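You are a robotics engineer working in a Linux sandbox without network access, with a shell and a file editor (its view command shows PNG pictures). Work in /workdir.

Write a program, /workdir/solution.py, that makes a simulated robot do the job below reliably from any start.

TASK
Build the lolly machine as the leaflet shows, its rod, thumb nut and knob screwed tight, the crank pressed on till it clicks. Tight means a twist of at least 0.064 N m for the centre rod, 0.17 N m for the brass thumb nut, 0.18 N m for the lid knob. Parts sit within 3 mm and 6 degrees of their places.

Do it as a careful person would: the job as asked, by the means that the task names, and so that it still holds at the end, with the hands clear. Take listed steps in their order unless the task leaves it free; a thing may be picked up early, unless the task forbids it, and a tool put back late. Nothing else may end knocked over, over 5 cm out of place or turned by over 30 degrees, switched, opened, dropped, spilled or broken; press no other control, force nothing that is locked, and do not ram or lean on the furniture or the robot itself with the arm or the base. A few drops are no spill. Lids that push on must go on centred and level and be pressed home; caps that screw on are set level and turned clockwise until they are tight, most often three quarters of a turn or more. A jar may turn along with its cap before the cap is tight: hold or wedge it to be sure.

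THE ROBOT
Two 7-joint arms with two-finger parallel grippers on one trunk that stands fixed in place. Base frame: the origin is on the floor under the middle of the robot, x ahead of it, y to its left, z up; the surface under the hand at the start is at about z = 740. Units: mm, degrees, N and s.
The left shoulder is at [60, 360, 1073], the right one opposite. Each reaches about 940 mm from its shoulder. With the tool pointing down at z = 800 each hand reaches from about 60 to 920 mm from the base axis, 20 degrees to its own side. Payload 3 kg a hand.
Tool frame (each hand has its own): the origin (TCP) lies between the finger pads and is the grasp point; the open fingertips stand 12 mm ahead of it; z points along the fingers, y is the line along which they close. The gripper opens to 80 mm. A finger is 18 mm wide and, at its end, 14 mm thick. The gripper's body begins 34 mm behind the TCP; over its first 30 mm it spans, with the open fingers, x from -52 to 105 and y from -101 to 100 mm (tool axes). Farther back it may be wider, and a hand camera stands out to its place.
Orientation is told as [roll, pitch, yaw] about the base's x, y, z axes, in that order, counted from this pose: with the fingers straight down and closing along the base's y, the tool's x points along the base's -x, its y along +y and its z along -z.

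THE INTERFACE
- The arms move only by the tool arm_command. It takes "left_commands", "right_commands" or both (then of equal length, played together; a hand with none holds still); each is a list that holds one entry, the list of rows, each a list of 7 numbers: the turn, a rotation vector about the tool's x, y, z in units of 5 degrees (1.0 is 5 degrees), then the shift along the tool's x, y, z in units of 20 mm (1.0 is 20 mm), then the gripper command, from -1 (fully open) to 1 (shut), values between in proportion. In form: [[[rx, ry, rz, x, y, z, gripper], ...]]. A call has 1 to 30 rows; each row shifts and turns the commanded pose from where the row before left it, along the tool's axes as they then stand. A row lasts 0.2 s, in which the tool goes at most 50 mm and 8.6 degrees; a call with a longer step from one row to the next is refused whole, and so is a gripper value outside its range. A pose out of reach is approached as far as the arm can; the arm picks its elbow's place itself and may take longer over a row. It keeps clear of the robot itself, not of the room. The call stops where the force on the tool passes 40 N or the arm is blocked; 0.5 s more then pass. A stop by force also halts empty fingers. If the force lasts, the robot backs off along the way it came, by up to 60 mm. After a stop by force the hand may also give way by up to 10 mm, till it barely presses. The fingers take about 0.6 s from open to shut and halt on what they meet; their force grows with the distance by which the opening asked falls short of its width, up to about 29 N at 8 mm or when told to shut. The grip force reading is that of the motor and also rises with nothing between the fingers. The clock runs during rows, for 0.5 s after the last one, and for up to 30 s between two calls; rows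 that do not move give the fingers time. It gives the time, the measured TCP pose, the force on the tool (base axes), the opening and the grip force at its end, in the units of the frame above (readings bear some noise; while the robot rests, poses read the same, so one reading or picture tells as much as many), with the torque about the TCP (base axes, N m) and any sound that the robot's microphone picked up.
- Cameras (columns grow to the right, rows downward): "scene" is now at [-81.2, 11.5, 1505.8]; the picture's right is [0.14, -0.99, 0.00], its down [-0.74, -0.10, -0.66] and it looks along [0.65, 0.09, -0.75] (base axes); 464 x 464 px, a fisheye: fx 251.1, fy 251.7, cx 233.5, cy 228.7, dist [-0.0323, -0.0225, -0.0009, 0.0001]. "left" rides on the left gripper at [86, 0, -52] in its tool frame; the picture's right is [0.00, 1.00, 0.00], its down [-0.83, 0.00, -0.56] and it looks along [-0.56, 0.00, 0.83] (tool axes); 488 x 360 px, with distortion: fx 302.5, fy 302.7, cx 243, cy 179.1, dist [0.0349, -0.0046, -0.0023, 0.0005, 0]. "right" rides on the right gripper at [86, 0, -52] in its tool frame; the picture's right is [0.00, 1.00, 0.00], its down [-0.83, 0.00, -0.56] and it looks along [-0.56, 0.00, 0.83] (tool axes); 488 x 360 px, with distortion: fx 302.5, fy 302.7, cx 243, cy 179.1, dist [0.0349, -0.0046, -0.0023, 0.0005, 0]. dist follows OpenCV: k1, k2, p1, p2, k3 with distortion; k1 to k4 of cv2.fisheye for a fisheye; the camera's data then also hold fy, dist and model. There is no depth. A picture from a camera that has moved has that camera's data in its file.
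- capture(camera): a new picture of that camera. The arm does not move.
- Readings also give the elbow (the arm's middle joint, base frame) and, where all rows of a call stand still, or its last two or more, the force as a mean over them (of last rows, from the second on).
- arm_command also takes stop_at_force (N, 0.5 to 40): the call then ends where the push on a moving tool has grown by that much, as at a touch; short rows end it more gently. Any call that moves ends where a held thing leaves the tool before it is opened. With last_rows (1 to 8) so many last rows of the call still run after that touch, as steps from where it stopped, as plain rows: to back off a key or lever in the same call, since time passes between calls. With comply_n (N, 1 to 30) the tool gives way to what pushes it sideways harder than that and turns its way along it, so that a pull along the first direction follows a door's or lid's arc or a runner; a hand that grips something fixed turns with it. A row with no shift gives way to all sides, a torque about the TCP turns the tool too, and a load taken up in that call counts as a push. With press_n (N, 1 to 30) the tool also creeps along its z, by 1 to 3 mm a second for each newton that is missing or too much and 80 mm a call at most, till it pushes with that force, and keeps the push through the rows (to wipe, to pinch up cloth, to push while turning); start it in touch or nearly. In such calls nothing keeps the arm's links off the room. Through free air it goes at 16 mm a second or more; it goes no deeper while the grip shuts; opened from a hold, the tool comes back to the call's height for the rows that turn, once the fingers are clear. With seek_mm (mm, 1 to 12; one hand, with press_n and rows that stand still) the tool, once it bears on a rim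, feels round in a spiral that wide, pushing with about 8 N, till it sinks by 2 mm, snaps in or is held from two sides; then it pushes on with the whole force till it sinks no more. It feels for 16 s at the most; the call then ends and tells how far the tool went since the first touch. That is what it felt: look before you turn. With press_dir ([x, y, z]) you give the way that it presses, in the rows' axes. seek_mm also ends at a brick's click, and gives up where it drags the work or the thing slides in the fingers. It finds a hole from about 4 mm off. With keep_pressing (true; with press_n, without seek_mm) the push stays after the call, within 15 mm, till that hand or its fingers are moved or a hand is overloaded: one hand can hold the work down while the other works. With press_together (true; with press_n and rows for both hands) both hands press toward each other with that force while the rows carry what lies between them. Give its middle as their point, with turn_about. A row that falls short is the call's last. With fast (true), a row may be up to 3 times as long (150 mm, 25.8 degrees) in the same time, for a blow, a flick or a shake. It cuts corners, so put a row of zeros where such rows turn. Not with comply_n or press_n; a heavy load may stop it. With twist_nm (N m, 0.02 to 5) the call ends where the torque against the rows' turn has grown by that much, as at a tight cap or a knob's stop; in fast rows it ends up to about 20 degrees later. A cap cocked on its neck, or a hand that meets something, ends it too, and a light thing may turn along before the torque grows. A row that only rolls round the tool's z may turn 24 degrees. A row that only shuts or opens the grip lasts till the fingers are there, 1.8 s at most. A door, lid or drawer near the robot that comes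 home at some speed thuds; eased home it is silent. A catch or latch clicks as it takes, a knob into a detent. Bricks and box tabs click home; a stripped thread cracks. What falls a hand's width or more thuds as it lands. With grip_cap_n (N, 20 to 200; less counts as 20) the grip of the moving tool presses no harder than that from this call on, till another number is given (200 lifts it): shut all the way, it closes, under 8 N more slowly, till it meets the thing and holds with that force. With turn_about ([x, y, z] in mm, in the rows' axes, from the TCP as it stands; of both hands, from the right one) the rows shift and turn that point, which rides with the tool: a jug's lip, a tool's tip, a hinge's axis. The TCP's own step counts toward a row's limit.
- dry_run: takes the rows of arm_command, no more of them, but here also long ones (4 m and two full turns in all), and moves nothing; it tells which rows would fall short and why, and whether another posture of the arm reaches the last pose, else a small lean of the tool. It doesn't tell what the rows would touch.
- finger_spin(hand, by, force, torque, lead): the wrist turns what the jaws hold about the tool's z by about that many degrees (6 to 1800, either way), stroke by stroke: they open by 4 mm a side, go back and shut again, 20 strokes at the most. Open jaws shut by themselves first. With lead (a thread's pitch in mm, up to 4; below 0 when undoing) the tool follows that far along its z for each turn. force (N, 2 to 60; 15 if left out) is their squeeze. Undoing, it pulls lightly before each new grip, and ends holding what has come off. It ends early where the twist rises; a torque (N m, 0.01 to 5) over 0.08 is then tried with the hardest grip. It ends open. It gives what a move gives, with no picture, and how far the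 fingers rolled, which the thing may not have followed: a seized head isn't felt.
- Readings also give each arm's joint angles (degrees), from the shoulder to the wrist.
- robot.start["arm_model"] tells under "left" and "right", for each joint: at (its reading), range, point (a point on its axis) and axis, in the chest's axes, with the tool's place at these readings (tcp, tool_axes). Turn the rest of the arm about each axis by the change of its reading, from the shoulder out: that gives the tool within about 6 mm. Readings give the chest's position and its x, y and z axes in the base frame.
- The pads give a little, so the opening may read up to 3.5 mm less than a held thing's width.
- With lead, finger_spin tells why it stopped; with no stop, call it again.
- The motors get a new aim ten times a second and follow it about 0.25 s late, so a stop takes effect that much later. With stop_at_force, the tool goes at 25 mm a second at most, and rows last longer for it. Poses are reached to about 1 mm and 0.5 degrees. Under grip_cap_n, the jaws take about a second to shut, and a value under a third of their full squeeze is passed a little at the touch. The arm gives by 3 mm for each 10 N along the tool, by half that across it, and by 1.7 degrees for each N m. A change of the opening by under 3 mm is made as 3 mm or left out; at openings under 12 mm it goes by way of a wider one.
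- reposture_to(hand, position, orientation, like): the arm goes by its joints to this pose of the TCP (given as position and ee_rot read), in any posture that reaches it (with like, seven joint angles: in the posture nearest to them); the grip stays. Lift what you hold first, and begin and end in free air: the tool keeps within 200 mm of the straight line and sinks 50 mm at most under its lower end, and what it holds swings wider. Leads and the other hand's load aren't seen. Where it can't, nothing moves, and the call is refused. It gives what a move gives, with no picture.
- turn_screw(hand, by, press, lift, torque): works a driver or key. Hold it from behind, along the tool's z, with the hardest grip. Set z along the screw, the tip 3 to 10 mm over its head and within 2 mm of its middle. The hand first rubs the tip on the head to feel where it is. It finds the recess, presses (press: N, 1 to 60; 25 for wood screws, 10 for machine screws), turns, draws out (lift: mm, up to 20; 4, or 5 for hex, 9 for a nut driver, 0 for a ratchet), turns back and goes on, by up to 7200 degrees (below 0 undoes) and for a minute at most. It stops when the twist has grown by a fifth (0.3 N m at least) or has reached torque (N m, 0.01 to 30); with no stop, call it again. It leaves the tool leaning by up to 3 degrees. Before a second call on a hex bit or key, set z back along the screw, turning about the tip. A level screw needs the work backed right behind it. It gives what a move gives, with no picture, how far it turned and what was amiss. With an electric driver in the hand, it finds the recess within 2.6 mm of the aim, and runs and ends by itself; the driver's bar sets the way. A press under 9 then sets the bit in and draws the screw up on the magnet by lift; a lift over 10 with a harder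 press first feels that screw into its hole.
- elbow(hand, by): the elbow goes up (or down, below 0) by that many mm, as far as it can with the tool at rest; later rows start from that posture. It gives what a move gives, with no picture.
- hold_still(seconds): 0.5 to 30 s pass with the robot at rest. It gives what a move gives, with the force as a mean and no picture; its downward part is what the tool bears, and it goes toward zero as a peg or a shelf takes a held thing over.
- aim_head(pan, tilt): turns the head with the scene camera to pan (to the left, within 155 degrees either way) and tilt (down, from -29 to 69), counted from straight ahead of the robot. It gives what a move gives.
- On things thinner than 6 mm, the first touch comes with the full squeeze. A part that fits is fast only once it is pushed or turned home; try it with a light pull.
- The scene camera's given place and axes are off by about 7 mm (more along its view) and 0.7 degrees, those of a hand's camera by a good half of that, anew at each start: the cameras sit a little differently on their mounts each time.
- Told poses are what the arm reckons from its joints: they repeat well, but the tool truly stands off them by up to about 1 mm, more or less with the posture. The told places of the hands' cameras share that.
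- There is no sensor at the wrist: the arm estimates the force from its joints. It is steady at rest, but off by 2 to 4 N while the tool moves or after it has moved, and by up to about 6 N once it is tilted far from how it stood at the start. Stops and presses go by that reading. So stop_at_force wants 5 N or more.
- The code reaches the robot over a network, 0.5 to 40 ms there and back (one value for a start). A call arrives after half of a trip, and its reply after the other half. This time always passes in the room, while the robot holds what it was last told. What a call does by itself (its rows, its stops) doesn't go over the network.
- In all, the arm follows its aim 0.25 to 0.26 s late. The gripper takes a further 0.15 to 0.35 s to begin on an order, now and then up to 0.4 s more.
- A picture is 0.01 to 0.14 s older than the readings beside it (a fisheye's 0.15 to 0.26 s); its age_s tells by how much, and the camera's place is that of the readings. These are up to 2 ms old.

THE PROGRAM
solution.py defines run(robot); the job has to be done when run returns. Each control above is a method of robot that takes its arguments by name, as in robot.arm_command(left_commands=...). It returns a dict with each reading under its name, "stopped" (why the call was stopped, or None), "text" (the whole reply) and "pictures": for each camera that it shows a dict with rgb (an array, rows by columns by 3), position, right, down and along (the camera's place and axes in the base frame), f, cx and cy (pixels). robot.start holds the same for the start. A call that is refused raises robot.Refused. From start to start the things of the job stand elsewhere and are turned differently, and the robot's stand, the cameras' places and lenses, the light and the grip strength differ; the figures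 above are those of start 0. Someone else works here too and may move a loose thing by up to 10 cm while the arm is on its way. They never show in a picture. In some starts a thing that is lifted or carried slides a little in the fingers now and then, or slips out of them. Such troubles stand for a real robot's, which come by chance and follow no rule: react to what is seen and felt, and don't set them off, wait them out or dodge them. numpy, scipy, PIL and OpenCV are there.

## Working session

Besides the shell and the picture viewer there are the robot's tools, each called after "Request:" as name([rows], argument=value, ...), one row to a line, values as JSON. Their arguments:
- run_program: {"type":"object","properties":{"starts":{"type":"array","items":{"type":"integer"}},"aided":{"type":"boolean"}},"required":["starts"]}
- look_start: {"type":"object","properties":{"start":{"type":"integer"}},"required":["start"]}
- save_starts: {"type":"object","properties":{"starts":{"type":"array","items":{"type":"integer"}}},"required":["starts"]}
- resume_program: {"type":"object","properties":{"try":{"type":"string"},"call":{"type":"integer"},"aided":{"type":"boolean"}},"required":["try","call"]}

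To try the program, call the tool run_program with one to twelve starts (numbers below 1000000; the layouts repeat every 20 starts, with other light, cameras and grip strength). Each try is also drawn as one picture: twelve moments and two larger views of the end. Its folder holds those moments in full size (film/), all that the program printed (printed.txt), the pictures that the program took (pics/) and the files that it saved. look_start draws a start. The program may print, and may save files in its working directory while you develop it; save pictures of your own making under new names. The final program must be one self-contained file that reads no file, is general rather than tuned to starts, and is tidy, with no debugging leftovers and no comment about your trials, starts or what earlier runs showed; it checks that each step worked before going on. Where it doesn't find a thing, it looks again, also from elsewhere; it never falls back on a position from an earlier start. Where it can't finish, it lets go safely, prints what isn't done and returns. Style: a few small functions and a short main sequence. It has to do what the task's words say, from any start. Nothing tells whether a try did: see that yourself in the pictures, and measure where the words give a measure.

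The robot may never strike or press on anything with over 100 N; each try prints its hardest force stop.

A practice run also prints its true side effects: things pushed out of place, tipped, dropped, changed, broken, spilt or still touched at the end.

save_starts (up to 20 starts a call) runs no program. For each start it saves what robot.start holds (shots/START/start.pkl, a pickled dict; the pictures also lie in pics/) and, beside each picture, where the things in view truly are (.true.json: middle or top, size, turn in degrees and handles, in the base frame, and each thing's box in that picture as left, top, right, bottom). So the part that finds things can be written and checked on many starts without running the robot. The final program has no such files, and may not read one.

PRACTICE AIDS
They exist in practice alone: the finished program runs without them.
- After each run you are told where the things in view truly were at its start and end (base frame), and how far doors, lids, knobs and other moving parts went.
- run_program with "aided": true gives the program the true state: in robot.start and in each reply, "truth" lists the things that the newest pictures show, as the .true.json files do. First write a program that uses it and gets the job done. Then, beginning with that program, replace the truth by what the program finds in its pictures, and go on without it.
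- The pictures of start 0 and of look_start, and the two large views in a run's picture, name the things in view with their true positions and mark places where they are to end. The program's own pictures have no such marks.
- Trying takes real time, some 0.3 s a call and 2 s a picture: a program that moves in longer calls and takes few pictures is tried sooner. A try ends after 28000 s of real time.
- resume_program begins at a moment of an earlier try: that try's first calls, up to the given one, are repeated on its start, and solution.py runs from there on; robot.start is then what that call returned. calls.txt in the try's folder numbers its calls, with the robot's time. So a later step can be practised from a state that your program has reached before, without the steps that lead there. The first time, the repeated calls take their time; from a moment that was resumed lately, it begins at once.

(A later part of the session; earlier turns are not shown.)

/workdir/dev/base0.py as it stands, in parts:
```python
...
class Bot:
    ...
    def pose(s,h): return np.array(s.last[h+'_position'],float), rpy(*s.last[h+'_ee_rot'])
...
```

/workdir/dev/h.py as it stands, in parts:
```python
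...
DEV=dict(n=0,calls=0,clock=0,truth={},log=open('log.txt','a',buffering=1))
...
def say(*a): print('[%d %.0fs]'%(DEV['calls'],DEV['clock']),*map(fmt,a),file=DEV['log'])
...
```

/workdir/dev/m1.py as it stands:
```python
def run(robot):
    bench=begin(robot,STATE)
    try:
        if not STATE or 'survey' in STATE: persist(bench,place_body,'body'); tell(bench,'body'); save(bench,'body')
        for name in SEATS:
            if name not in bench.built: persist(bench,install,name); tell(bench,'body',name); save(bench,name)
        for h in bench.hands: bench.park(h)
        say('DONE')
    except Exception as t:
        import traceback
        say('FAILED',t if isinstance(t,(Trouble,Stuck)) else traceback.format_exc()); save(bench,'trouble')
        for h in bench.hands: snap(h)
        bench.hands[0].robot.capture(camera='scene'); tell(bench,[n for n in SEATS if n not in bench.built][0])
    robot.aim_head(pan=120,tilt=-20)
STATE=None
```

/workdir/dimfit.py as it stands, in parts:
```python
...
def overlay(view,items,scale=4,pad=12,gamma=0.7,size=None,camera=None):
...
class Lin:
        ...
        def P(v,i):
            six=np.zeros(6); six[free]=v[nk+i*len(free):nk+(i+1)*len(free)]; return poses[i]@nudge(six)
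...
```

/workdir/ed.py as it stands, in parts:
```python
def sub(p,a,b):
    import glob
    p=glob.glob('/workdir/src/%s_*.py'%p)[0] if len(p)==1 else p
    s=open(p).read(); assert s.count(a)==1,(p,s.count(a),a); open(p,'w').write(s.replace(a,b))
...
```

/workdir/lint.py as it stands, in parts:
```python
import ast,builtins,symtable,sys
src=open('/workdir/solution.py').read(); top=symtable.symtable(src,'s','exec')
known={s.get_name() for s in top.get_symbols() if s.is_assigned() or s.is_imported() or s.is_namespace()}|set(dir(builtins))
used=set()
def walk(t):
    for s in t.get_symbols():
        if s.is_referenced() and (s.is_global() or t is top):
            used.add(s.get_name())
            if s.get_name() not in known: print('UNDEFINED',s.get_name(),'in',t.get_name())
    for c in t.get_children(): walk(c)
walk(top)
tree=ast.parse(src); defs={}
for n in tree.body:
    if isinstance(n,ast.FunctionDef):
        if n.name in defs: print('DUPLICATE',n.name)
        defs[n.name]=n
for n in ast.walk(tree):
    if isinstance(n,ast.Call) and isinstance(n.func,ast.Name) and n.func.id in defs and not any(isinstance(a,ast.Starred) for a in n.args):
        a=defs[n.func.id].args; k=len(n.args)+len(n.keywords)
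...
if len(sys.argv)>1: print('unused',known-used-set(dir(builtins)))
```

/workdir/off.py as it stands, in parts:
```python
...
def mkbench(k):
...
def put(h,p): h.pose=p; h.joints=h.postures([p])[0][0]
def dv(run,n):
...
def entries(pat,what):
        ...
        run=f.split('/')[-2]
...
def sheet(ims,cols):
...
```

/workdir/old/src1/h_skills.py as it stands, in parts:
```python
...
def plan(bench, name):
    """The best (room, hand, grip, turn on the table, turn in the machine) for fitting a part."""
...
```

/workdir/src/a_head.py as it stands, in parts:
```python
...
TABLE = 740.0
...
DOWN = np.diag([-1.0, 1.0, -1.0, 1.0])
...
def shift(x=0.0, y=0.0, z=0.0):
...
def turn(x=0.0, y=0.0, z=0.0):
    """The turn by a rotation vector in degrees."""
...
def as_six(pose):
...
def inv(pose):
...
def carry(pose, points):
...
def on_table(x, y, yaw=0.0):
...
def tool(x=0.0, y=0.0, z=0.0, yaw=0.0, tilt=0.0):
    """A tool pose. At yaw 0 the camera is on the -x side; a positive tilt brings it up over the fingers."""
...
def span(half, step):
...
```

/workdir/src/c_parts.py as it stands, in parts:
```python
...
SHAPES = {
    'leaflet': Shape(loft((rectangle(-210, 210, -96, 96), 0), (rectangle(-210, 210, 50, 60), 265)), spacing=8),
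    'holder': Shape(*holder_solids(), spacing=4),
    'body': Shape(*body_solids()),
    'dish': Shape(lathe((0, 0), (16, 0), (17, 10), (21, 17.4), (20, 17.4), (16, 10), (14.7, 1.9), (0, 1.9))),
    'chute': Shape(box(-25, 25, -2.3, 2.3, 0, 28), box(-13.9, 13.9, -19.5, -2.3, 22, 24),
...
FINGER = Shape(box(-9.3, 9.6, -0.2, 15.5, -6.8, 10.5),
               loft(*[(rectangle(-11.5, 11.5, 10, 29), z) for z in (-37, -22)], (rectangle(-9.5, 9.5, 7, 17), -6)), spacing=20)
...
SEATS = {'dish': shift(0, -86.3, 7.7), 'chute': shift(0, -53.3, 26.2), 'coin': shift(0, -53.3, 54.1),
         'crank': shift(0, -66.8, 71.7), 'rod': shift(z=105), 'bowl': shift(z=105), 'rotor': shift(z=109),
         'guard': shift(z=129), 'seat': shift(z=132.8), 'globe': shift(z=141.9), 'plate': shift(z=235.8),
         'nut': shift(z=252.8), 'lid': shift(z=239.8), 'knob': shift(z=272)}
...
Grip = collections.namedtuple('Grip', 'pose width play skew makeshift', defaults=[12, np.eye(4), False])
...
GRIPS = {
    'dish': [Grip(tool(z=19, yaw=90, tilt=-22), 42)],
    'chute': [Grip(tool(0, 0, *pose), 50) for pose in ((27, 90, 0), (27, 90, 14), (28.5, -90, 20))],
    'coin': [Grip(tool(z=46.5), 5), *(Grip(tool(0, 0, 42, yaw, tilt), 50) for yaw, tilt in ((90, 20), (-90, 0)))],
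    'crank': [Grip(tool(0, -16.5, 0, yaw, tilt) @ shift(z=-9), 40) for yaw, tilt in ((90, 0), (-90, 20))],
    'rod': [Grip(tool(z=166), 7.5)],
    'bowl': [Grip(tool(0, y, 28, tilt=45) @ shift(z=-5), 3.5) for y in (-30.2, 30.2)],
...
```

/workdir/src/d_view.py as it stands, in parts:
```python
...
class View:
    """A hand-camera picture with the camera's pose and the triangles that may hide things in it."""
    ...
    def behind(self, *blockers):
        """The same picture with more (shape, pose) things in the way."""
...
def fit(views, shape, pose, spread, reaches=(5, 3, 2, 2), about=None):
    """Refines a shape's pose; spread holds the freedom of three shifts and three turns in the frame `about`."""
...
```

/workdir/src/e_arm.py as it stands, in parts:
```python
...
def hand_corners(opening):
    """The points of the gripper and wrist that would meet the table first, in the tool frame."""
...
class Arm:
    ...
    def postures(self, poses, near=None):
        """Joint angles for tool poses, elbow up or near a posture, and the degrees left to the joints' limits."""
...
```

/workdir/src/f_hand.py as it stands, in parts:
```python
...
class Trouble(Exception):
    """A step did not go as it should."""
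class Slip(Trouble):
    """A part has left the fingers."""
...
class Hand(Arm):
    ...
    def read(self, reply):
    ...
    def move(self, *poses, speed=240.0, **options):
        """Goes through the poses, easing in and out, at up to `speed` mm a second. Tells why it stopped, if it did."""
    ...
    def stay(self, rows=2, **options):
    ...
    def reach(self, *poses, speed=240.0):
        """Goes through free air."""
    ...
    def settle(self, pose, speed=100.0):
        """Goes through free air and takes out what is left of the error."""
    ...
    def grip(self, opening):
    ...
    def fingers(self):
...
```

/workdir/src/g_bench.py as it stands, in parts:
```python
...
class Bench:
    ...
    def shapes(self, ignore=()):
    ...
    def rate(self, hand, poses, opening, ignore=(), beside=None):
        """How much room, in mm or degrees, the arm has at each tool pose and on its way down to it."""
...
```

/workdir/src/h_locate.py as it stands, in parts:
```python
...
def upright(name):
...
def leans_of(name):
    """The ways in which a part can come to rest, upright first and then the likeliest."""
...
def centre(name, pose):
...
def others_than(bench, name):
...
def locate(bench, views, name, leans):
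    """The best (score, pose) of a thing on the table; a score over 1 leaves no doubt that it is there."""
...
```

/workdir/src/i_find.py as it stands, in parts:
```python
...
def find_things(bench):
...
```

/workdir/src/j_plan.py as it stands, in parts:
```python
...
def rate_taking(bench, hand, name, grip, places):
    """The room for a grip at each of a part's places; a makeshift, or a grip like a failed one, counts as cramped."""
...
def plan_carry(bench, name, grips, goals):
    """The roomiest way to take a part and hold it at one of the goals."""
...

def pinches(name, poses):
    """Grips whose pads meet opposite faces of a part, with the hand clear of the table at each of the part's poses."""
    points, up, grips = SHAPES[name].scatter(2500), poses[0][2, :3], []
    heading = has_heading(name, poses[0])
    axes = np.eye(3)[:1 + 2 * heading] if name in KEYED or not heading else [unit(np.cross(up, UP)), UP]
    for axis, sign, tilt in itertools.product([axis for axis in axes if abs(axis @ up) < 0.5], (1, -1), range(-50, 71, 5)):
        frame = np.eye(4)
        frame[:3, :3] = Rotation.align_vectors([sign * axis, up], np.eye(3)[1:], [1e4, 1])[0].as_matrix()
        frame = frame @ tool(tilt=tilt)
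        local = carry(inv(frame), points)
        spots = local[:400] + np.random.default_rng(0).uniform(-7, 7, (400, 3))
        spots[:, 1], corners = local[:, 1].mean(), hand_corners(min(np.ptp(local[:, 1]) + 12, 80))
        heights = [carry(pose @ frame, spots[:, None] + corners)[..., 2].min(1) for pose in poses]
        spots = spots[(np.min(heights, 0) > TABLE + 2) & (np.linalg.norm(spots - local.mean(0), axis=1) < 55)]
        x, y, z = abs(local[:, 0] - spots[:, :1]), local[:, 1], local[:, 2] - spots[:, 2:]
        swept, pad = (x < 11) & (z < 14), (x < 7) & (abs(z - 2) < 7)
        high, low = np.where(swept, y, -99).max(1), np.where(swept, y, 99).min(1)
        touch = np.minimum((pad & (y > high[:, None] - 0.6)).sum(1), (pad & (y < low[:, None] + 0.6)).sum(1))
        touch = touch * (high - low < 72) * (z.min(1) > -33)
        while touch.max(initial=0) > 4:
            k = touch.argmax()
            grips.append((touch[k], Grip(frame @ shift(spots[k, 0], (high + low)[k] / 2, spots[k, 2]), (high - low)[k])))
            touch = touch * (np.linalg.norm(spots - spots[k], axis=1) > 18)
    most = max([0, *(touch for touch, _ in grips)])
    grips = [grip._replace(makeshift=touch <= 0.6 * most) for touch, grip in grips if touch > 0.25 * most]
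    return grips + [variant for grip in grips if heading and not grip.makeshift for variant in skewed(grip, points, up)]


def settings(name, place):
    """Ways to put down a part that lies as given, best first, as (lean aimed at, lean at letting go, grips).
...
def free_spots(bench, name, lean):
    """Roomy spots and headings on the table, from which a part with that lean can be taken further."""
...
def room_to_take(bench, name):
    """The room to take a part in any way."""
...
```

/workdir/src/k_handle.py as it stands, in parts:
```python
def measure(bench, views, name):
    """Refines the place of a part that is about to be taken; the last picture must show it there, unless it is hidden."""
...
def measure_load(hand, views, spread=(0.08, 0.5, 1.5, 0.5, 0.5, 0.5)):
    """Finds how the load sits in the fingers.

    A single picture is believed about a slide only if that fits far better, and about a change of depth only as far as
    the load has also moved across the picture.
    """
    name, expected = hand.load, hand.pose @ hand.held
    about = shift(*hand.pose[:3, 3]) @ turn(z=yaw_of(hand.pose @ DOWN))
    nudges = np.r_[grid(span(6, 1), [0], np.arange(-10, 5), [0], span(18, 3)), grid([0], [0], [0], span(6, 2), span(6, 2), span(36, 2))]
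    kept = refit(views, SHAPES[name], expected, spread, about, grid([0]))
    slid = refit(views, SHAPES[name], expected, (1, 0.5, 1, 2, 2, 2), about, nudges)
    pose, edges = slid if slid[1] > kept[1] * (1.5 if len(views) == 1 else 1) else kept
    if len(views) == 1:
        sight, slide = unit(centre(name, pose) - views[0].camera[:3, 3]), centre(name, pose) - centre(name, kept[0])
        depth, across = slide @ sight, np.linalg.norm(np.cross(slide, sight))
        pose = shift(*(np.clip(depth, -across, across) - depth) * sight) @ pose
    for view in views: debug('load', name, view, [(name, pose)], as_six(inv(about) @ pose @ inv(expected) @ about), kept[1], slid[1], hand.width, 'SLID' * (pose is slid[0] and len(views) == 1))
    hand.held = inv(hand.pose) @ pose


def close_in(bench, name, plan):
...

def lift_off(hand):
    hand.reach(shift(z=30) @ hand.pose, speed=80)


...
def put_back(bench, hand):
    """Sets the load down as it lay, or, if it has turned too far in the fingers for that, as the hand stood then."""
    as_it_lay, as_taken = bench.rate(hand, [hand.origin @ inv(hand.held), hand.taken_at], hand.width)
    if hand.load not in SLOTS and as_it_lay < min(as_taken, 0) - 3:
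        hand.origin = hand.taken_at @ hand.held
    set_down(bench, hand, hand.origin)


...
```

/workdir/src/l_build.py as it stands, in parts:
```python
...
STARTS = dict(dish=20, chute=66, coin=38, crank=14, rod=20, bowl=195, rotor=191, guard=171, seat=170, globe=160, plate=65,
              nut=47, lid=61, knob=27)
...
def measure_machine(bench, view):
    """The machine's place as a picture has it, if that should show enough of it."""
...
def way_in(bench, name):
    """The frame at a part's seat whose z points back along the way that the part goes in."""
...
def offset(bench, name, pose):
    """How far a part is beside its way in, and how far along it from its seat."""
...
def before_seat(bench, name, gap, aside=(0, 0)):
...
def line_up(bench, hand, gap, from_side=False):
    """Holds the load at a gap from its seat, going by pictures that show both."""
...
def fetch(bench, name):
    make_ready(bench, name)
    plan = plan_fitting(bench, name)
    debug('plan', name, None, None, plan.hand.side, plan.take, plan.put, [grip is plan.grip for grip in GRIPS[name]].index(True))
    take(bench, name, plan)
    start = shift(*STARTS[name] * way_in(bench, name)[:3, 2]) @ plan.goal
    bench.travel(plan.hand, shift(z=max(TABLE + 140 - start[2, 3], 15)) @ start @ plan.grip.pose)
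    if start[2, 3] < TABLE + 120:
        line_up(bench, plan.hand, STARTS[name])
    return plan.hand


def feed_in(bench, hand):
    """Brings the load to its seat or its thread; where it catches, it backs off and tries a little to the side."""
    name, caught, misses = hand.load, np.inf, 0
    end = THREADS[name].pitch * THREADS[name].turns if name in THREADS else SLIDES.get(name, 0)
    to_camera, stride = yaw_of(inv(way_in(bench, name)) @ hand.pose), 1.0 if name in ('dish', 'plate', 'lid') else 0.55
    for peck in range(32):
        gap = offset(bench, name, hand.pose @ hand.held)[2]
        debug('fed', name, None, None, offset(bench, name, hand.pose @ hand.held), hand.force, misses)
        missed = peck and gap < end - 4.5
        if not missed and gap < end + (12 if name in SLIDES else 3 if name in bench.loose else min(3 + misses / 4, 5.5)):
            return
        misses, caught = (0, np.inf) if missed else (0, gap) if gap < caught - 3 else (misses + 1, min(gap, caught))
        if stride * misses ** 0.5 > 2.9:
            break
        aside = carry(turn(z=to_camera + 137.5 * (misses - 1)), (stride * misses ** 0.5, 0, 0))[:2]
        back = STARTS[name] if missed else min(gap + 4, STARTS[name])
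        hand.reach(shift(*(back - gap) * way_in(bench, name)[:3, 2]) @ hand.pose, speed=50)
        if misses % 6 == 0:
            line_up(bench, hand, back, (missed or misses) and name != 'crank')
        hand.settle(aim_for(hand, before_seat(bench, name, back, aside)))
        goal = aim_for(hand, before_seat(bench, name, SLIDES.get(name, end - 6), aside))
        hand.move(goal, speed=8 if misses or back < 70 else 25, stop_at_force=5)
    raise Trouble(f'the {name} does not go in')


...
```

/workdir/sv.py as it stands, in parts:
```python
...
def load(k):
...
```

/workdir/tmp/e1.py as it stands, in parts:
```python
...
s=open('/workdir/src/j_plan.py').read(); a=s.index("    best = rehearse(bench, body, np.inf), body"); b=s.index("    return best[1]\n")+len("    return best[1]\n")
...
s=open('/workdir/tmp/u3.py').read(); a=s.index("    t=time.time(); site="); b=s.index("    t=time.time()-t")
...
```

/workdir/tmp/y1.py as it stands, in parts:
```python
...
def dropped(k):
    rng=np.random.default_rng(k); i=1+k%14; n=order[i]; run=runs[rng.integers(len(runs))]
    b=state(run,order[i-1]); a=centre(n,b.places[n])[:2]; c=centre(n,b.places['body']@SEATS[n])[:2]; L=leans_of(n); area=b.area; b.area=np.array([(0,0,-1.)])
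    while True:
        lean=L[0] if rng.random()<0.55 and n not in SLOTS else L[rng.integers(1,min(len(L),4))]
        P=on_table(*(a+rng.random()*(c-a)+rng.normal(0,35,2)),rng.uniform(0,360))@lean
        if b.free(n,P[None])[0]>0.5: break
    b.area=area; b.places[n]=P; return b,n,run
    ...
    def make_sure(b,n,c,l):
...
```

```bash
cd /workdir && python3 - <<'E'
import glob,re
for f in sorted(glob.glob('runs/0[45]*/log.txt')):
    for l in open(f):
        m=re.match(r'\[\d+ \d+s\] load (\w+) d\d+ \[([^\]]*)\]',l)
        if m:
            v=[float(x) for x in m.group(2).split()]
            if abs(v[2])>4.5: print(f[5:17],m.group(1),[round(x) for x in v],end=' | ')
E
```

```text
042_start137 nut [1, 0, -5, -1, -1, 0] | 043_start144 coin [1, 0, -6, 0, 1, 0] | 046_start156 knob [6, 0, -10, 0, -15, 0] | 046_start166 rod [-1, 0, -5, 1, -6, 0] | 047_start186 coin [4, 0, -8, 0, 16, 0] | 047_start194 knob [0, 0, -10, 0, 4, 0] | 050_start206 crank [6, 0, -5, 0, -7, -1] | 053_start256 seat [0, 0, -5, 4, 0, 0] | 053_start256 seat [0, 0, -5, 4, 0, 0] | 054_start266 globe [0, 0, -6, 0, 0, 0] | 054_start269 lid [0, 0, -5, 0, -1, 0] | 054_start273 globe [0, 0, -5, 0, -1, 0] | 
```

```bash
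cd /workdir && cat >> off.py <<'E'
def told(run,tag):
    import json
    f=glob.glob('/workdir/runs/%s/pics/%s_*t.png'%(run,tag))[0]; p=json.load(open(f[:-3]+'json')); p['rgb']=cv2.imread(f)[...,::-1].copy(); c=shift(*p['position'])
    c[:3,:3]=Rotation.from_matrix(np.transpose([p[k] for k in ('right','down','along')])).as_matrix(); return p,c,int('right' in f)
def replay_look(b,run,tag,width=80):
    p,c,i=told(run,tag); h=b.hands[i]; h.pose=c@inv(b.told[i]); h.width=width
    return View(p,h.pose@h.mount,[(FINGER,h.pose@x) for x in h.fingers()])
def replay_bench(run):
    "bench calibrated from the survey pictures of an unaided run"
    global survey,search
    b=mkbench(int(run.split('start')[1])%20); b.places={}; b.told=[h.mount for h in b.hands]; f='/workdir/tmp/rb_%s.pkl'%run
    if not os.path.exists(f):
        tags=[x.split('/')[-1][:3] for x in sorted(glob.glob('/workdir/runs/%s/pics/[0-9][0-9][0-9]_*t.png'%run)) if '/000_' not in x][:10]
        keep=survey,search; survey=lambda b,h:[replay_look(b,run,t) for t in (tags[:5] if h.side=='right' else tags[5:])]; search=lambda *a:None
        find_things(b); survey,search=keep; pickle.dump((b.places,b.area,[h.mount for h in b.hands]),open(f,'wb'))
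    b.places,b.area,m=pickle.load(open(f,'rb'))
    for h,x in zip(b.hands,m): h.mount=x
    return b
E
cat > tmp/z1.py <<'E'
exec(open('off.py').read())
np.set_printoptions(precision=2)
def debug(what,name,view,items,*a):
    if what in('load','machine'): print(what,name,*[x if not isinstance(x,float) else round(x,3) for x in a])
run='055_start282'; b=replay_bench(run); h=b.hands[1]
v=replay_look(b,run,'086'); s,P=locate(b,[v],'body',[upright('body')]); print(s,P[:3,3]); b.places['body']=P
for n in ('dish','chute','coin','crank'): b.built.append(n); del b.places[n]
b.places['body']=measure_machine(b,replay_look(b,run,'300'))
vs=[replay_look(b,run,'309').behind(*others_than(b,'rod'))]; measure(b,vs,'rod'); vs.append(replay_look(b,run,'313',19.5).behind(*others_than(b,'rod'))); measure(b,vs,'rod')
v=replay_look(b,run,'322',7.5); h.load='rod'; h.held=inv(h.pose)@b.places.pop('rod'); measure_load(h,[v.behind(*b.shapes())],(0.3, 1, 0.08, 0.5, 0.3, 1)); print(as_six(h.held@DOWN))
ims=[]
for r,l in ('329','333'),('346','350'),('363','367'),('409','413'):
    v=replay_look(b,run,r,7.5); h.look=lambda:v; b.look_at=lambda *a:replay_look(b,run,l); h.settle=lambda p:None
    if r=='329': pickle.dump((h.pose,h.held,b.places['body']),open('tmp/z1.pkl','wb'))
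    line_up(b,h,20); print(r,'held',as_six(h.held@DOWN),'offset',offset(b,'rod',h.pose@h.held))
    ims+=[_d.overlay(x,[(SHAPES['rod'],h.pose@h.held)],size=420) for x in (v,replay_look(b,run,l))]
sheet(ims[:6],3)
E
OMP_NUM_THREADS=1 python3 - < tmp/z1.py
```

```text
1.3861020174655285 [695.44 -30.51 740.  ]
machine  [-0.99  1.78 -1.7 ] 0.6623196
load rod [ 0.06 -0.23  0.   -0.02 -0.07  0.03] 0.59442914 0.711429 7.5 
[  4.18  -0.49 165.11  -0.09  -0.3   79.26]
load rod [-0.   -0.16 -0.82  0.28  0.36  0.02] 0.6898891 0.67390823 7.5 
machine  [ 0.24  0.88 -0.3 ] 0.5582724
machine  [-0.08 -0.8   0.06] 0.54075885
load rod [-0.    0.03 -0.08 -0.01 -0.12  0.01] 0.71921474 0.71855307 7.5 
load rod [-0.    0.03 -0.08 -0.01 -0.12  0.01] 0.71921474 0.71855307 7.5 
329 held [  4.9    0.13 165.99  -0.14   0.09  79.23] offset [ 3.59 -0.19 29.68]
load rod [-0.   -0.03 -0.08  0.08  0.36 -0.  ] 0.6391654 0.6321561 7.5 
machine  [ 0.1  -0.14  0.04] 0.57385683
machine  [ 0.07 -0.75 -0.01] 0.53647524
load rod [-0.74  0.04  1.   -0.04  0.58  0.11] 0.6945656 0.7017436 7.5 
load rod [-0.74  0.04  1.   -0.04  0.58  0.11] 0.6945656 0.7017436 7.5 
346 held [  8.4    0.25 164.97   0.48   0.91  79.12] offset [ 3.98 -0.11 26.26]
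load rod [ 0.   -0.03  0.05 -0.1  -0.25  0.01] 0.64556694 0.6595627 7.5 
machine  [-0.08  0.26  0.13] 0.5632622
machine  [-0.41 -1.18 -0.2 ] 0.516602
load rod [-0.    0.01  0.82 -0.01  0.01  0.  ] 0.7479723 0.74754536 7.5 
load rod [-0.    0.01  0.82 -0.01  0.01  0.  ] 0.7479723 0.74754536 7.5 
363 held [  7.71  -0.09 164.14   0.41   0.64  79.1 ] offset [-0.92 -0.58 24.58]
load rod [ 0.    0.   -0.08  0.29 -0.24  0.01] 0.68657035 0.6731434 7.5 
machine  [-0.01 -0.48 -0.08] 0.5528695
machine  [-0.06 -1.   -0.1 ] 0.5087391
load rod [-0.01 -0.01  0.06  0.01  0.05  0.01] 0.7540712 0.75401455 7.5 
load rod [-0.01 -0.01  0.06  0.01  0.05  0.01] 0.7540712 0.75401455 7.5 
409 held [  7.16   0.77 164.18   0.02   0.69  79.09] offset [-0.65  0.28 24.23]Traceback (most recent call last):
  File "<stdin>", line 17, in <module>
  File "<string>", line 45, in sheet
    return _nx.concatenate(arrs, 0, dtype=dtype, casting=casting)
           ~~~~~~~~~~~~~~~^^^^^^^^^^^^^^^^^^^^^^^^^^^^^^^^^^^^^^^
ValueError: all the input array dimensions except for the concatenation axis must match exactly, but along dimension 1, the array at index 0 has size 252 and the array at index 1 has size 270
```

```bash
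cd /workdir && cat > tmp/z2.py <<'E'
exec(open('off.py').read())
np.set_printoptions(precision=2)
Z=np.arange(-27,28,3)
def curve(views,P):
    out=[]
    for z in Z:
        about=P@shift(z=166); Q,e=fit(views,SHAPES['rod'],shift(z=z)@P,(1,0.5,1,2,2,2),(3,2,2),about); out.append((e,(Q-P)[2,3]))
    return np.array(out)
run='055_start282'; b=replay_bench(run); pose,held,body=pickle.load(open('tmp/z1.pkl','rb'))
for r,l in ('329','333'),('363','367'):
    vs=[replay_look(b,run,r,7.5),replay_look(b,run,l)]; c=curve(vs,b.hands[1].pose@held); print(c[:,0],c[c[:,0].argmax()]); c=curve(vs[:1],b.hands[1].pose@held); print(c[:,0],c[c[:,0].argmax()])
seen=set(); E=[e for e in entries('05[234]','load') if e[2]=='rod']
for a,c in zip(E,E[1:]):
    if a[0]==c[0] and c[3]==a[3]+1 and a[4].split(']')[0]==c[4].split(']')[0] and a[0] not in seen:
        seen.add(a[0]); A,C=dv(a[0],a[3]),dv(c[0],c[3]); P=A['items'][0][1]; k=curve([A['view'],C['view']],P); near=abs(k[:,1])<2.5
        print(a[0][-3:],'%.2f %.2f@%d'%(k[near,0].max(),k[~near,0].max(),k[~near][k[~near,0].argmax(),1]),end=' | ',flush=True)
E
OMP_NUM_THREADS=1 python3 - < tmp/z2.py
```

```text
[0.7  0.75 0.75 0.81 0.76 0.72 0.7  0.74 0.71 0.74 0.72 0.7  0.7  0.69 0.68 0.65 0.65 0.62 0.64] [  0.81 -18.06]
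[0.66 0.72 0.71 0.73 0.68 0.66 0.65 0.67 0.67 0.68 0.67 0.66 0.62 0.61 0.6  0.57 0.56 0.52 0.54] [  0.73 -18.26]
[0.47 0.48 0.49 0.52 0.54 0.53 0.5  0.48 0.49 0.5  0.49 0.46 0.46 0.43 0.43 0.43 0.42 0.42 0.42] [  0.54 -15.32]
[0.58 0.6  0.61 0.63 0.69 0.67 0.61 0.63 0.65 0.64 0.6  0.63 0.58 0.58 0.57 0.55 0.54 0.54 0.52] [  0.69 -15.33]
240 0.82 0.81@2 | 241 0.79 0.74@2 | 242 0.80 0.81@2 | 243 0.84 0.79@2 | 244 0.83 0.81@2 | 245 0.82 0.79@14 | 246 0.73 0.72@3 | 247 0.74 0.76@26 | 248 0.82 0.83@2 | 249 0.71 0.63@5 | 250 0.86 0.82@-3 | 252 0.84 0.81@2 | 253 0.75 0.77@3 | 254 0.80 0.79@2 | 255 0.79 0.78@3 | 256 0.84 0.81@2 | 257 0.74 0.70@23 | 258 0.79 0.82@2 | 259 0.85 0.84@5 | 260 0.85 0.81@2 | 261 0.77 0.77@3 | 262 0.77 0.77@2 | 271 0.78 0.74@3 | 263 0.86 0.83@2 | 264 0.77 0.76@9 | 265 0.84 0.78@2 | 266 0.84 0.81@3 | 267 0.70 0.72@14 | 268 0.78 0.78@2 | 269 0.85 0.83@2 | 270 0.83 0.81@2 | 272 0.78 0.77@2 | 273 0.75 0.74@12 | 274 0.81 0.81@2 | 275 0.79 0.76@18 | 
```

```bash
cd /workdir; cat > tmp/z3.py <<'E'
exec(open('off.py').read())
np.set_printoptions(precision=2)
def debug(what,name,view,items,*a):
    if what in('closer','machine'): print(what,name,*a)
run='055_start276'; b=replay_bench(run); h=b.hands[1]
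v=replay_look(b,run,'697'); b.places['body']=on_table(611,-107,-120)
for n in list(SEATS)[:9]: b.built.append(n); del b.places[n]
b.places['body']=measure_machine(b,v)
views_around=lambda *a:[replay_look(b,run,t) for t in ('705','709','714')]
print(make_sure(b,'globe',np.array([799,-328,789.]),leans_of('globe')),[l[2,:3] for l in leans_of('globe')]); print(b.places['globe'])
for x in b.hands: put(x,x.rest)
pickle.dump((b.places,b.built,b.area),open('tmp/z3.pkl','wb'))
print(room_to_take(b,'globe'))
for lean,loose,grips in settings('globe',b.places['globe']):
    S=free_spots(b,'globe',lean); p=plan_carry(b,'globe',grips,S@loose)
    print(lean[2,:3],loose[2,:3],len(grips),len(S),p.take,p.put,p.hand.side,as_six(p.grip.pose@DOWN))
    for g in grips[:40:3]:
        T=b.places['globe']@g.skew@g.pose; print('    ',T[:3,3],T[:3,2],T[:3,0],g.makeshift,[ (rate_taking(b,x,'globe',g,b.places['globe'][None])[0].round(),x.postures([T])[1].round()[0]) for x in b.hands[1:]])
E
OMP_NUM_THREADS=1 python3 - < tmp/z3.py | sed 's/np.float64//g' | head -70
```

```text
machine  [ 1.08 -0.17 -0.12] 0.4838648
closer globe 0.44676703214645386 0.46021525739355484 [-0.34  0.91  0.23] [ 799.35 -329.03  788.6 ]
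closer globe 0.44676703214645386 0.46021525739355484 [-0.34  0.91  0.23] [ 799.35 -329.03  788.6 ]
closer globe 0.44676703214645386 0.46021525739355484 [-0.34  0.91  0.23] [ 799.35 -329.03  788.6 ]
True [array([0., 0., 1.]), array([0.  , 0.88, 0.47]), array([0., 1., 0.])]
[[   0.53   -0.02    0.85  756.4 ]
 [   0.78    0.41   -0.47 -305.18]
 [  -0.34    0.91    0.23  776.93]
 [   0.      0.      0.      1.  ]]
-99
```

```bash
cd /workdir && cat ed.py p2 && sed -n '1,95p' src/a_head.py && cat > tmp/e1.py <<'E'
exec(open('ed.py').read())
sub('j','''def pinches(name, poses):
    """Grips whose pads meet opposite faces of a part, with the hand clear of the table at each of the part's poses."""
''','''def neck_grips(poses):
    """Grips across either neck of the globe, with the hand clear of the table at each of its poses."""
    level = shift(z=50) @ turn(z=np.degrees(np.arctan2(poses[0][2, 1], poses[0][2, 0])))
    grips = [level @ turn(y=end) @ tool(z=52, yaw=yaw, tilt=tilt) @ shift(z=-3)
             for end, yaw, tilt in itertools.product((0, 180), (0, 180), span(70, 10))]
    return [Grip(grip, 60) for grip in grips if all(carry(pose @ grip, hand_corners(72))[:, 2].min() > TABLE + 2 for pose in poses)]


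def pinches(name, poses):
    """Grips whose pads meet opposite faces of a part, with the hand clear of the table at each of the part's poses."""
    if name == 'globe':
        return neck_grips(poses)
''')
E
python3 tmp/e1.py; sed -i 's/grips\[:40:3\]/grips[:0]/' tmp/z3.py; OMP_NUM_THREADS=1 python3 - < tmp/z3.py | sed 's/np.float64//g' | tail -22
```

```text
def sub(p,a,b):
    import glob
    p=glob.glob('/workdir/src/%s_*.py'%p)[0] if len(p)==1 else p
    s=open(p).read(); assert s.count(a)==1,(p,s.count(a),a); open(p,'w').write(s.replace(a,b))
def redef(p,name,new):
    import glob,re
    p=glob.glob('/workdir/src/%s_*.py'%p)[0] if len(p)==1 else p
    s=open(p).read(); m=re.search(r'^( *)(def|class) %s[(:].*?\n(?=\n+( {0,4})\S|\n*\Z)'%name,s,re.S|re.M); assert m,name
    ind=len(m.group(1)); lines=s[m.start():].split('\n'); k=1
    while k<len(lines) and (not lines[k].strip() or len(lines[k])-len(lines[k].lstrip())>ind): k+=1
    while not lines[k-1].strip(): k-=1
    open(p,'w').write(s[:m.start()]+new.strip('\n')+'\n'+'\n'.join(lines[k:]))
#!/bin/bash
# p2 script a b : runs a script on seeds a..b-1 on two cores
(KS="range($2,$3,2)" OMP_NUM_THREADS=1 python3 - < $1 > tmp/o1.txt 2>&1 &  KS="range($2+1,$3,2)" OMP_NUM_THREADS=1 python3 - < $1 > tmp/o2.txt 2>&1; wait); sort -n tmp/o1.txt tmp/o2.txt
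"""Builds the lolly machine with two arms.

Poses are 4x4 matrices in the base frame, in mm. Parts are found by colour, then measured by fitting the
edges of their models to hand-camera pictures: on the table before each grip, in the fingers before each
insertion, and in the machine afterwards.
"""
import collections
import contextlib
import copy
import functools
import itertools

import cv2
import numpy as np
from scipy.spatial import ConvexHull
from scipy.spatial.transform import Rotation, Slerp

TABLE = 740.0
UP = np.array([0.0, 0.0, 1.0])
DOWN = np.diag([-1.0, 1.0, -1.0, 1.0])


# ---------------------------------------------------------------- poses

def unit(v):
    return v / np.maximum(np.linalg.norm(v, axis=-1, keepdims=True), 1e-9)


def shift(x=0.0, y=0.0, z=0.0):
    pose = np.eye(4)
    pose[:3, 3] = x, y, z
    return pose


def turn(x=0.0, y=0.0, z=0.0):
    """The turn by a rotation vector in degrees."""
    pose = np.eye(4)
    pose[:3, :3] = cv2.Rodrigues(np.radians([x, y, z]))[0]
    return pose


def nudge(six):
    return shift(*six[:3]) @ turn(*six[3:])


def as_six(pose):
    return np.r_[pose[:3, 3], Rotation.from_matrix(pose[:3, :3]).as_rotvec(degrees=True)]


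def inv(pose):
    return np.linalg.inv(pose)


def carry(pose, points):
    return np.asarray(points, float) @ pose[:3, :3].T + pose[:3, 3]


def yaw_of(pose):
    return np.degrees(np.arctan2(pose[1, 0], pose[0, 0]))


def wrap(angle):
    return (angle + 180) % 360 - 180


def on_table(x, y, yaw=0.0):
    return shift(x, y, TABLE) @ turn(z=yaw)


def tool(x=0.0, y=0.0, z=0.0, yaw=0.0, tilt=0.0):
    """A tool pose. At yaw 0 the camera is on the -x side; a positive tilt brings it up over the fingers."""
    return shift(x, y, z) @ turn(z=yaw) @ turn(y=tilt) @ DOWN


def between(poses, marks, wanted):
    """Interpolates poses that stand at rising marks."""
    poses = np.array(poses)
    result = np.tile(np.eye(4), (len(wanted), 1, 1))
    result[:, :3, :3] = Slerp(marks, Rotation.from_matrix(poses[:, :3, :3]))(np.minimum(wanted, marks[-1])).as_matrix()
    result[:, :3, 3] = np.transpose([np.interp(wanted, marks, column) for column in poses[:, :3, 3].T])
    return result


def grid(*steps):
    """All nudges made of the given lists of three shifts and three turns."""
    six = np.array(list(itertools.product(*steps, *[[0.0]] * (6 - len(steps)))))
    poses = np.tile(np.eye(4), (len(six), 1, 1))
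    poses[:, :3, 3], poses[:, :3, :3] = six[:, :3], Rotation.from_rotvec(six[:, 3:], degrees=True).as_matrix()
    return poses


def span(half, step):
    return np.arange(-half, half + step / 2, step)


machine  [ 1.08 -0.17 -0.12] 0.4838648
closer globe 0.44676703214645386 0.46021525739355484 [-0.34  0.91  0.23] [ 799.35 -329.03  788.6 ]
closer globe 0.44676703214645386 0.46021525739355484 [-0.34  0.91  0.23] [ 799.35 -329.03  788.6 ]
closer globe 0.44676703214645386 0.46021525739355484 [-0.34  0.91  0.23] [ 799.35 -329.03  788.6 ]
True [array([0., 0., 1.]), array([0.  , 0.88, 0.47]), array([0., 1., 0.])]
[[   0.53   -0.02    0.85  756.4 ]
 [   0.78    0.41   -0.47 -305.18]
 [  -0.34    0.91    0.23  776.93]
 [   0.      0.      0.      1.  ]]
21.224810093744708
[0. 0. 1.] [0. 0. 1.] 15 192 -99.0 64.68833195315682 right [  0.18  -0.49 104.95   6.06   8.74 -69.31]
[0. 0. 1.] [-0.07  0.19  0.98] 15 192 -99.0 67.65246514229403 left [  0.18  -0.49 104.95   6.06   8.74 -69.31]
[0. 0. 1.] [-0.15  0.4   0.91] 15 192 -99.0 67.44965179476338 left [  0.    0.  105.    0.    0.  -69.5]
[0. 0. 1.] [-0.07  0.19  0.98] 15 192 -99.0 67.22343180976988 left [  0.18  -0.49 104.95   6.06   8.74 -69.31]
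[-0.34  0.91  0.23] [-0.34  0.91  0.23] 21 167 21.224810093744708 55.12231689064251 right [  -0.91    2.43   -3.5  -109.04   75.64   62.95]
```

```bash
cd /workdir && grep -c neck_grips src/j_plan.py && cat > tmp/e2.py <<'E'
exec(open('ed.py').read())
sub('c',"'rod': [Grip(tool(z=166), 7.5)]","'rod': [Grip(tool(z=160), 7.5)]")
sub('k','''        pose = shift(*(np.clip(depth, -across, across) - depth) * sight) @ pose
''','''        pose = shift(*(np.clip(depth, -across, across) - depth) * sight) @ pose
    elif name == 'rod':  # it can slide a long way, and few of its edges tell of that
        fits = [fit(views, SHAPES[name], pose @ shift(z=-drop), spread, (3, 2, 2), about) for drop in range(0, 34, 3)]
        pose = fits[np.argmax([edges - 0.02 * bool(k) for k, (_, edges) in enumerate(fits)])][0]
''')
sub('k','''    as_it_lay, as_taken = bench.rate(''','''    lift_off(hand)
    as_it_lay, as_taken = bench.rate(''')
sub('l','''        line_up(bench, plan.hand, STARTS[name])
    return plan.hand
''','''        line_up(bench, plan.hand, STARTS[name])
    else:
        plan.hand.move(start @ plan.grip.pose, stop_at_force=6)
    return plan.hand
''')
sub('l','''        back = STARTS[name] if missed else min(gap + 4, STARTS[name])
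''','''        back = STARTS[name] if missed else gap + 4 * bool(hand.stopped)
''')
E
grep -n "def lift_off" -A3 src/k_handle.py; grep -h "TROUBLE" runs/04[5-9]*/log.txt runs/05*/log.txt | sed 's/^\[[^]]*\] TROUBLE //; s/ *\[.*//; s/ the \(dish\|chute\|coin\|crank\|rod\|bowl\|rotor\|guard\|seat\|globe\|plate\|nut\|lid\|knob\|body\)/ X/; s/^the \(dish\|chute\|coin\|crank\|rod\|bowl\|rotor\|guard\|seat\|globe\|plate\|nut\|lid\|knob\|body\)/X/' | cut -c1-110 | sort | uniq -c | sort -rn
```

```text
2
95:def lift_off(hand):
96-    hand.reach(shift(z=30) @ hand.pose, speed=80)
97-
98-
    117 X slipped out of the fingers
     76 X is nowhere to be seen
     64 X is not where it was
     26 X lies so that no hand can take it
     17 the left hand finds no clear way
     14 something is in the way of X
      6 the left hand was held up: out of reach
      6 X is not fast in its place
      5 X does not go in
      4 the right hand was held up: out of reach
      3 something lies under X
      1 the right hand was held up: stopped in row 5 (right hand): the force on the tool passed its limit at 48 N (the
      1 the right hand was held up: stopped in row 1 (right hand): the arm was blocked (forearm on something outside);
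      1 X does not stay upright
      1 X does not get tight
      1 X does not enter its slot
      1 X did not stay where it was put
```

```bash
cd /workdir && python3 - <<'E'
s=open('tmp/e2.py').read()
a=s.index("sub('k','''    as_it_lay"); b=s.index("sub('l','''        line_up(bench, plan.hand")
s=s[:a]+s[b:]+'''
sub('l',"""    raise Trouble(f'the {name} does not go in')""","""    hand.reach(shift(*20 * way_in(bench, name)[:3, 2]) @ hand.pose, speed=50)
    raise Trouble(f'the {name} does not go in')""")
sub('l',"""    near = centre(name, bench.places[name])
    near_seat = name in SEATS and np.hypot(*(near - centre(name, before_seat(bench, name, 0)))[:2]) < 15
""","""    near, near_seat = centre(name, bench.places[name]), over_seat(bench, name, bench.places[name])
""")
sub('l',"""def take_stock(bench, name):""","""def over_seat(bench, name, pose):
    return name in SEATS and np.hypot(*(centre(name, pose) - centre(name, before_seat(bench, name, 0)))[:2]) < 15


def landing(bench, name, pose):
    \\"\\"\\"Where a part that was lost at a pose is taken to be until it is seen: straight below, in the machine or on the table.\\"\\"\\"
    return before_seat(bench, name, 6) if over_seat(bench, name, pose) else on_table(*centre(name, pose)[:2]) @ upright(name)


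def take_stock(bench, name):""")
sub('l',"on_table(*centre(trouble.name, trouble.pose)[:2]) @ upright(trouble.name)","landing(bench, trouble.name, trouble.pose)")
'''
open('tmp/e2.py','w').write(s)
E
python3 tmp/e2.py && sed -e 's/i=1+k%14/i=10/' -e 's/lean=L\[0\] if .*/lean=resting(n,turn(x=rng.uniform(62,90)))/' tmp/y1.py > tmp/y2.py && time ./p2 tmp/y2.py 0 40 | cut -c1-130
```

```text
0 globe [0.  0.9 0.3] axis 381 2s move globe 41/64; ok 62
1 globe [0. 1. 0.] axis 291 2s move globe 52/59; ok 64
2 globe [0.  0.9 0.4] axis 377 3s move globe 38/59; ok 63
3 globe [0.  1.  0.2] axis 236 2s move globe 37/62; ok 60
4 globe [0.  1.  0.1] axis 227 2s move globe 32/61; ok 61
5 globe [0.  1.  0.3] axis 196 2s move globe 22/61; ok 56
6 globe [0.  0.9 0.3] axis 207 2s move globe 39/59; ok 64
7 globe [0.  0.9 0.3] axis 265 3s move globe 40/61; ok 64
8 globe [0. 1. 0.] axis 263 2s move globe 57/56; ok 61
9 globe [0.  0.9 0.4] axis 332 3s move globe 59/59; ok 64
10 globe [0.  0.9 0.3] axis 183 3s move globe 38/67; ok 65
11 globe [0.  0.9 0.4] axis 396 3s move globe 56/66; ok 65
12 globe [0. 1. 0.] axis 191 13s move globe 2/57; move globe 60/66; ok 64
13 globe [0.  1.  0.2] axis 336 2s move globe 55/62; ok 64
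14 globe [0.  0.9 0.4] axis 145 3s move globe 13/59; ok 65
15 globe [0.  1.  0.1] axis 221 2s move globe 43/66; ok 66
16 globe [0.  1.  0.3] axis 342 2s move globe 45/54; ok 64
17 globe [0.  1.  0.3] axis 347 2s move globe 53/59; ok 66
18 globe [0.  1.  0.1] axis 358 2s move globe 51/63; ok 64
19 globe [0. 1. 0.] axis 146 2s move globe 25/66; ok 65
20 globe [0.  1.  0.3] axis 302 2s move globe 56/67; ok 64
21 globe [0.  1.  0.3] axis 204 3s move globe 49/66; ok 65
22 globe [0.  0.9 0.4] axis 282 3s move globe 39/49; ok 51
23 globe [0.  0.9 0.4] axis 321 3s move globe 50/59; ok 65
24 globe [0.  1.  0.1] axis 165 15s move globe 28/48; move globe 57/62; ok 60
25 globe [0.  0.9 0.5] axis 264 3s move globe 63/65; ok 63
26 globe [0.  0.9 0.4] axis 317 3s move globe 47/64; ok 65
27 globe [0.  0.9 0.3] axis 363 2s move globe 31/62; ok 61
28 globe [0.  0.9 0.4] axis 155 3s move globe 54/65; ok 66
29 globe [0.  1.  0.3] axis 228 2s move globe 23/60; ok 56
30 globe [0.  1.  0.3] axis 254 2s move globe 35/59; ok 61
31 globe [0.  0.9 0.4] axis 401 2s move globe 35/57; ok 57
32 globe [0.  1.  0.2] axis 249 2s move globe 48/60; ok 63
33 globe [0.  0.9 0.4] axis 307 2s move globe 30/59; ok 64
34 globe [0.  1.  0.1] axis 199 2s move globe 26/59; ok 64
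35 globe [0.  0.9 0.4] axis 195 3s move globe 34/52; ok 65
36 globe [0.  0.9 0.4] axis 125 3s move globe 46/64; ok 60
37 globe [0.  1.  0.2] axis 325 2s move globe 50/62; ok 65
38 globe [0.  0.9 0.4] axis 136 3s move globe 3/58; ok 52
39 globe [0.  1.  0.2] axis 416 2s move globe 27/59; ok 65
real	1m13.261s
user	1m56.307s
sys	0m3.183s
```

```bash
cd /workdir; time ./p2 tmp/y1.py 300 440 > tmp/mc.txt; grep -c . tmp/mc.txt; grep -e FAIL -e MK -e "ok -" -e Error tmp/mc.txt | cut -c1-150
```

```text
Still running in the background as job /tmp/bash_jobs.1000/f2c18216a9f2 (pid 19018).
```

```bash
cd /workdir && cat > dev/m4.py <<'E'

RNG=np.random.default_rng(int(os.getcwd().split('start')[-1]))
DEPTH=dict(dish=5,chute=7,coin=8,crank=4,rod=27,bowl=5,rotor=4,guard=5,seat=3,globe=5,plate=3,nut=7,lid=4,knob=9)
SLIDE={n:(RNG.uniform(.4,1)*d,RNG.uniform(-14,14)*(.5 if n in('rod','seat','plate','rotor') else 1)) for n,d in DEPTH.items() if n=='rod' or RNG.random()<.45}
TIP={'globe':RNG.random()<.7}
_close,_take=close_in,take
def close_in(bench,name,plan):
    _close(bench,name,plan); h=plan.hand; DEV['nom']=None
    if name in SLIDE and not TIP.get(name) and any(plan.grip is g for g in GRIPS[name]):
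        d,th=SLIDE.pop(name); DEV['nom']=h.pose; say('INJECT',name,d,th); h.settle(shift(z=d)@h.pose@turn(y=th))
def take(bench,name,plan):
    _take(bench,name,plan); h=plan.hand
    if DEV['nom'] is not None: h.held=inv(DEV['nom'])@h.taken_at@h.held; h.taken_at=DEV['nom']
    if TIP.pop(name,0):
        h.reach(h.pose@turn(y=np.sign(h.pose[2,0])*-RNG.uniform(45,65))); h.load=None; h.grip(80); say('DROP',name); h.stay(10); lift_off(h)
        raise Slip(name,h.pose@h.held)
E
cat dev/m1.py >> dev/m4.py; cat > tmp/z4.py <<'E'
exec(open('off.py').read())
for g in GRIPS['globe']:
    P=g.pose; Q=P@turn(y=np.sign(P[2,0])*-55); print(P[:3,2],Q[:3,2])
E
OMP_NUM_THREADS=1 python3 - < tmp/z4.py; cat build.sh ev sm
```

```text
[-0.64  0.   -0.77] [ 0.26  0.   -0.97]
[ 0.64  0.   -0.77] [-0.26  0.   -0.97]
#!/bin/bash
# build.sh dev/eN.py : dev build with harness
cd /workdir; cat src/[a-y]_*.py dev/h.py "$@" > solution.py; python3 -m py_compile solution.py
python3 lint.py
#!/bin/bash
# events of all starts of a run
for d in /workdir/runs/$1*; do echo "== $(basename $d)"; grep -E "TROUBLE|NOW|FAILED|DONE|not ready|heard: crack|out of reach|Error|passe|blocked${2:+|$2}" $d/log.txt | sed -e 's/ *\[0. 0. 0.\]//' -e 's/ @ [0-9]*$//' -e 's/\.0\b//g' -e 's/  */ /g' -e 's/^\[\([0-9]*\) [0-9]*s\]/\1/' | awk '{k=$0; sub(/^[0-9]+ /,"",k); if (prev ~ /DROP/ && k ~ /slipped/) {prev=k; next}; prev=k; if (!(k in seen)) print; seen[k]=1}' | cut -c1-${3:-150}; done
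#!/usr/bin/env python3
# sm run: per part summary of drops, troubles and results
import glob,re,sys,collections
tot=collections.Counter()
for f in sorted(glob.glob('/workdir/runs/%s*/log.txt'%sys.argv[1])):
    out=[];ev=[];c0=0;drop=None
    for l in open(f):
        m=re.match(r'\[(\d+) (\d+)s\] (.*)',l)
        if not m: continue
        s=m.group(3)
        if s.startswith('DROP'): drop=m.group(1)
        elif s.startswith('TROUBLE') and 'slipped' not in s: ev.append(re.sub(r'TROUBLE (the )?| *\[.*','',s)[:38])
        elif 'passed its limit' in s: ev.append('40N')
        elif s.startswith('not ready'): ev.append('move')
        elif s.startswith('RESULT'):
            ok='RESULT ok' in s; n=s.split()[2]
            if drop: tot[ok]+=1
            e=', '.join(k+('*%d'%v if v>1 else '') for k,v in collections.Counter(ev).items())
            if not ok or len(ev)>ev.count('move') or len(ev)>2: out.append('\n   %s %s [%s-%s] %s'%('ok' if ok else 'FAIL',n,drop or 'nodrop %s'%c0,m.group(1),e))
            elif drop: out.insert(0,n)
            ev=[];drop=None;c0=m.group(1)
    print(f.split('/')[-2],*out)
print(tot)
```

```bash
cd /workdir && sed -i 's/h.reach(h.pose@turn(y=np.sign/h.reach(shift(z=15)@h.pose); h.reach(h.pose@turn(y=np.sign/' dev/m4.py && ./build.sh dev/m4.py
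```

```text
DUPLICATE close_in
DUPLICATE take
```

```bash
cat /tmp/bash_jobs.1000/f2c18216a9f2/stdout
```

```text
140
312 rod [ 0.  1. -0.] axis 107 13s move rod 0/46 MK; ok 49
325 crank [-0.7 -0.7  0. ] axis 102 70s move crank 0/25 MK; move crank 34/40; move crank 0/19; ok 19
338 coin [ 0.6  0.8 -0.1] axis 115 24s move coin 0/17 MK; move coin 25/39; move coin 17/46; ok 29
340 rod [ 0.  1. -0.] axis 149 11s move rod 0/55 MK; ok 37
424 rod [ 0.  1. -0.] axis 89 19s FAIL  can take it
```

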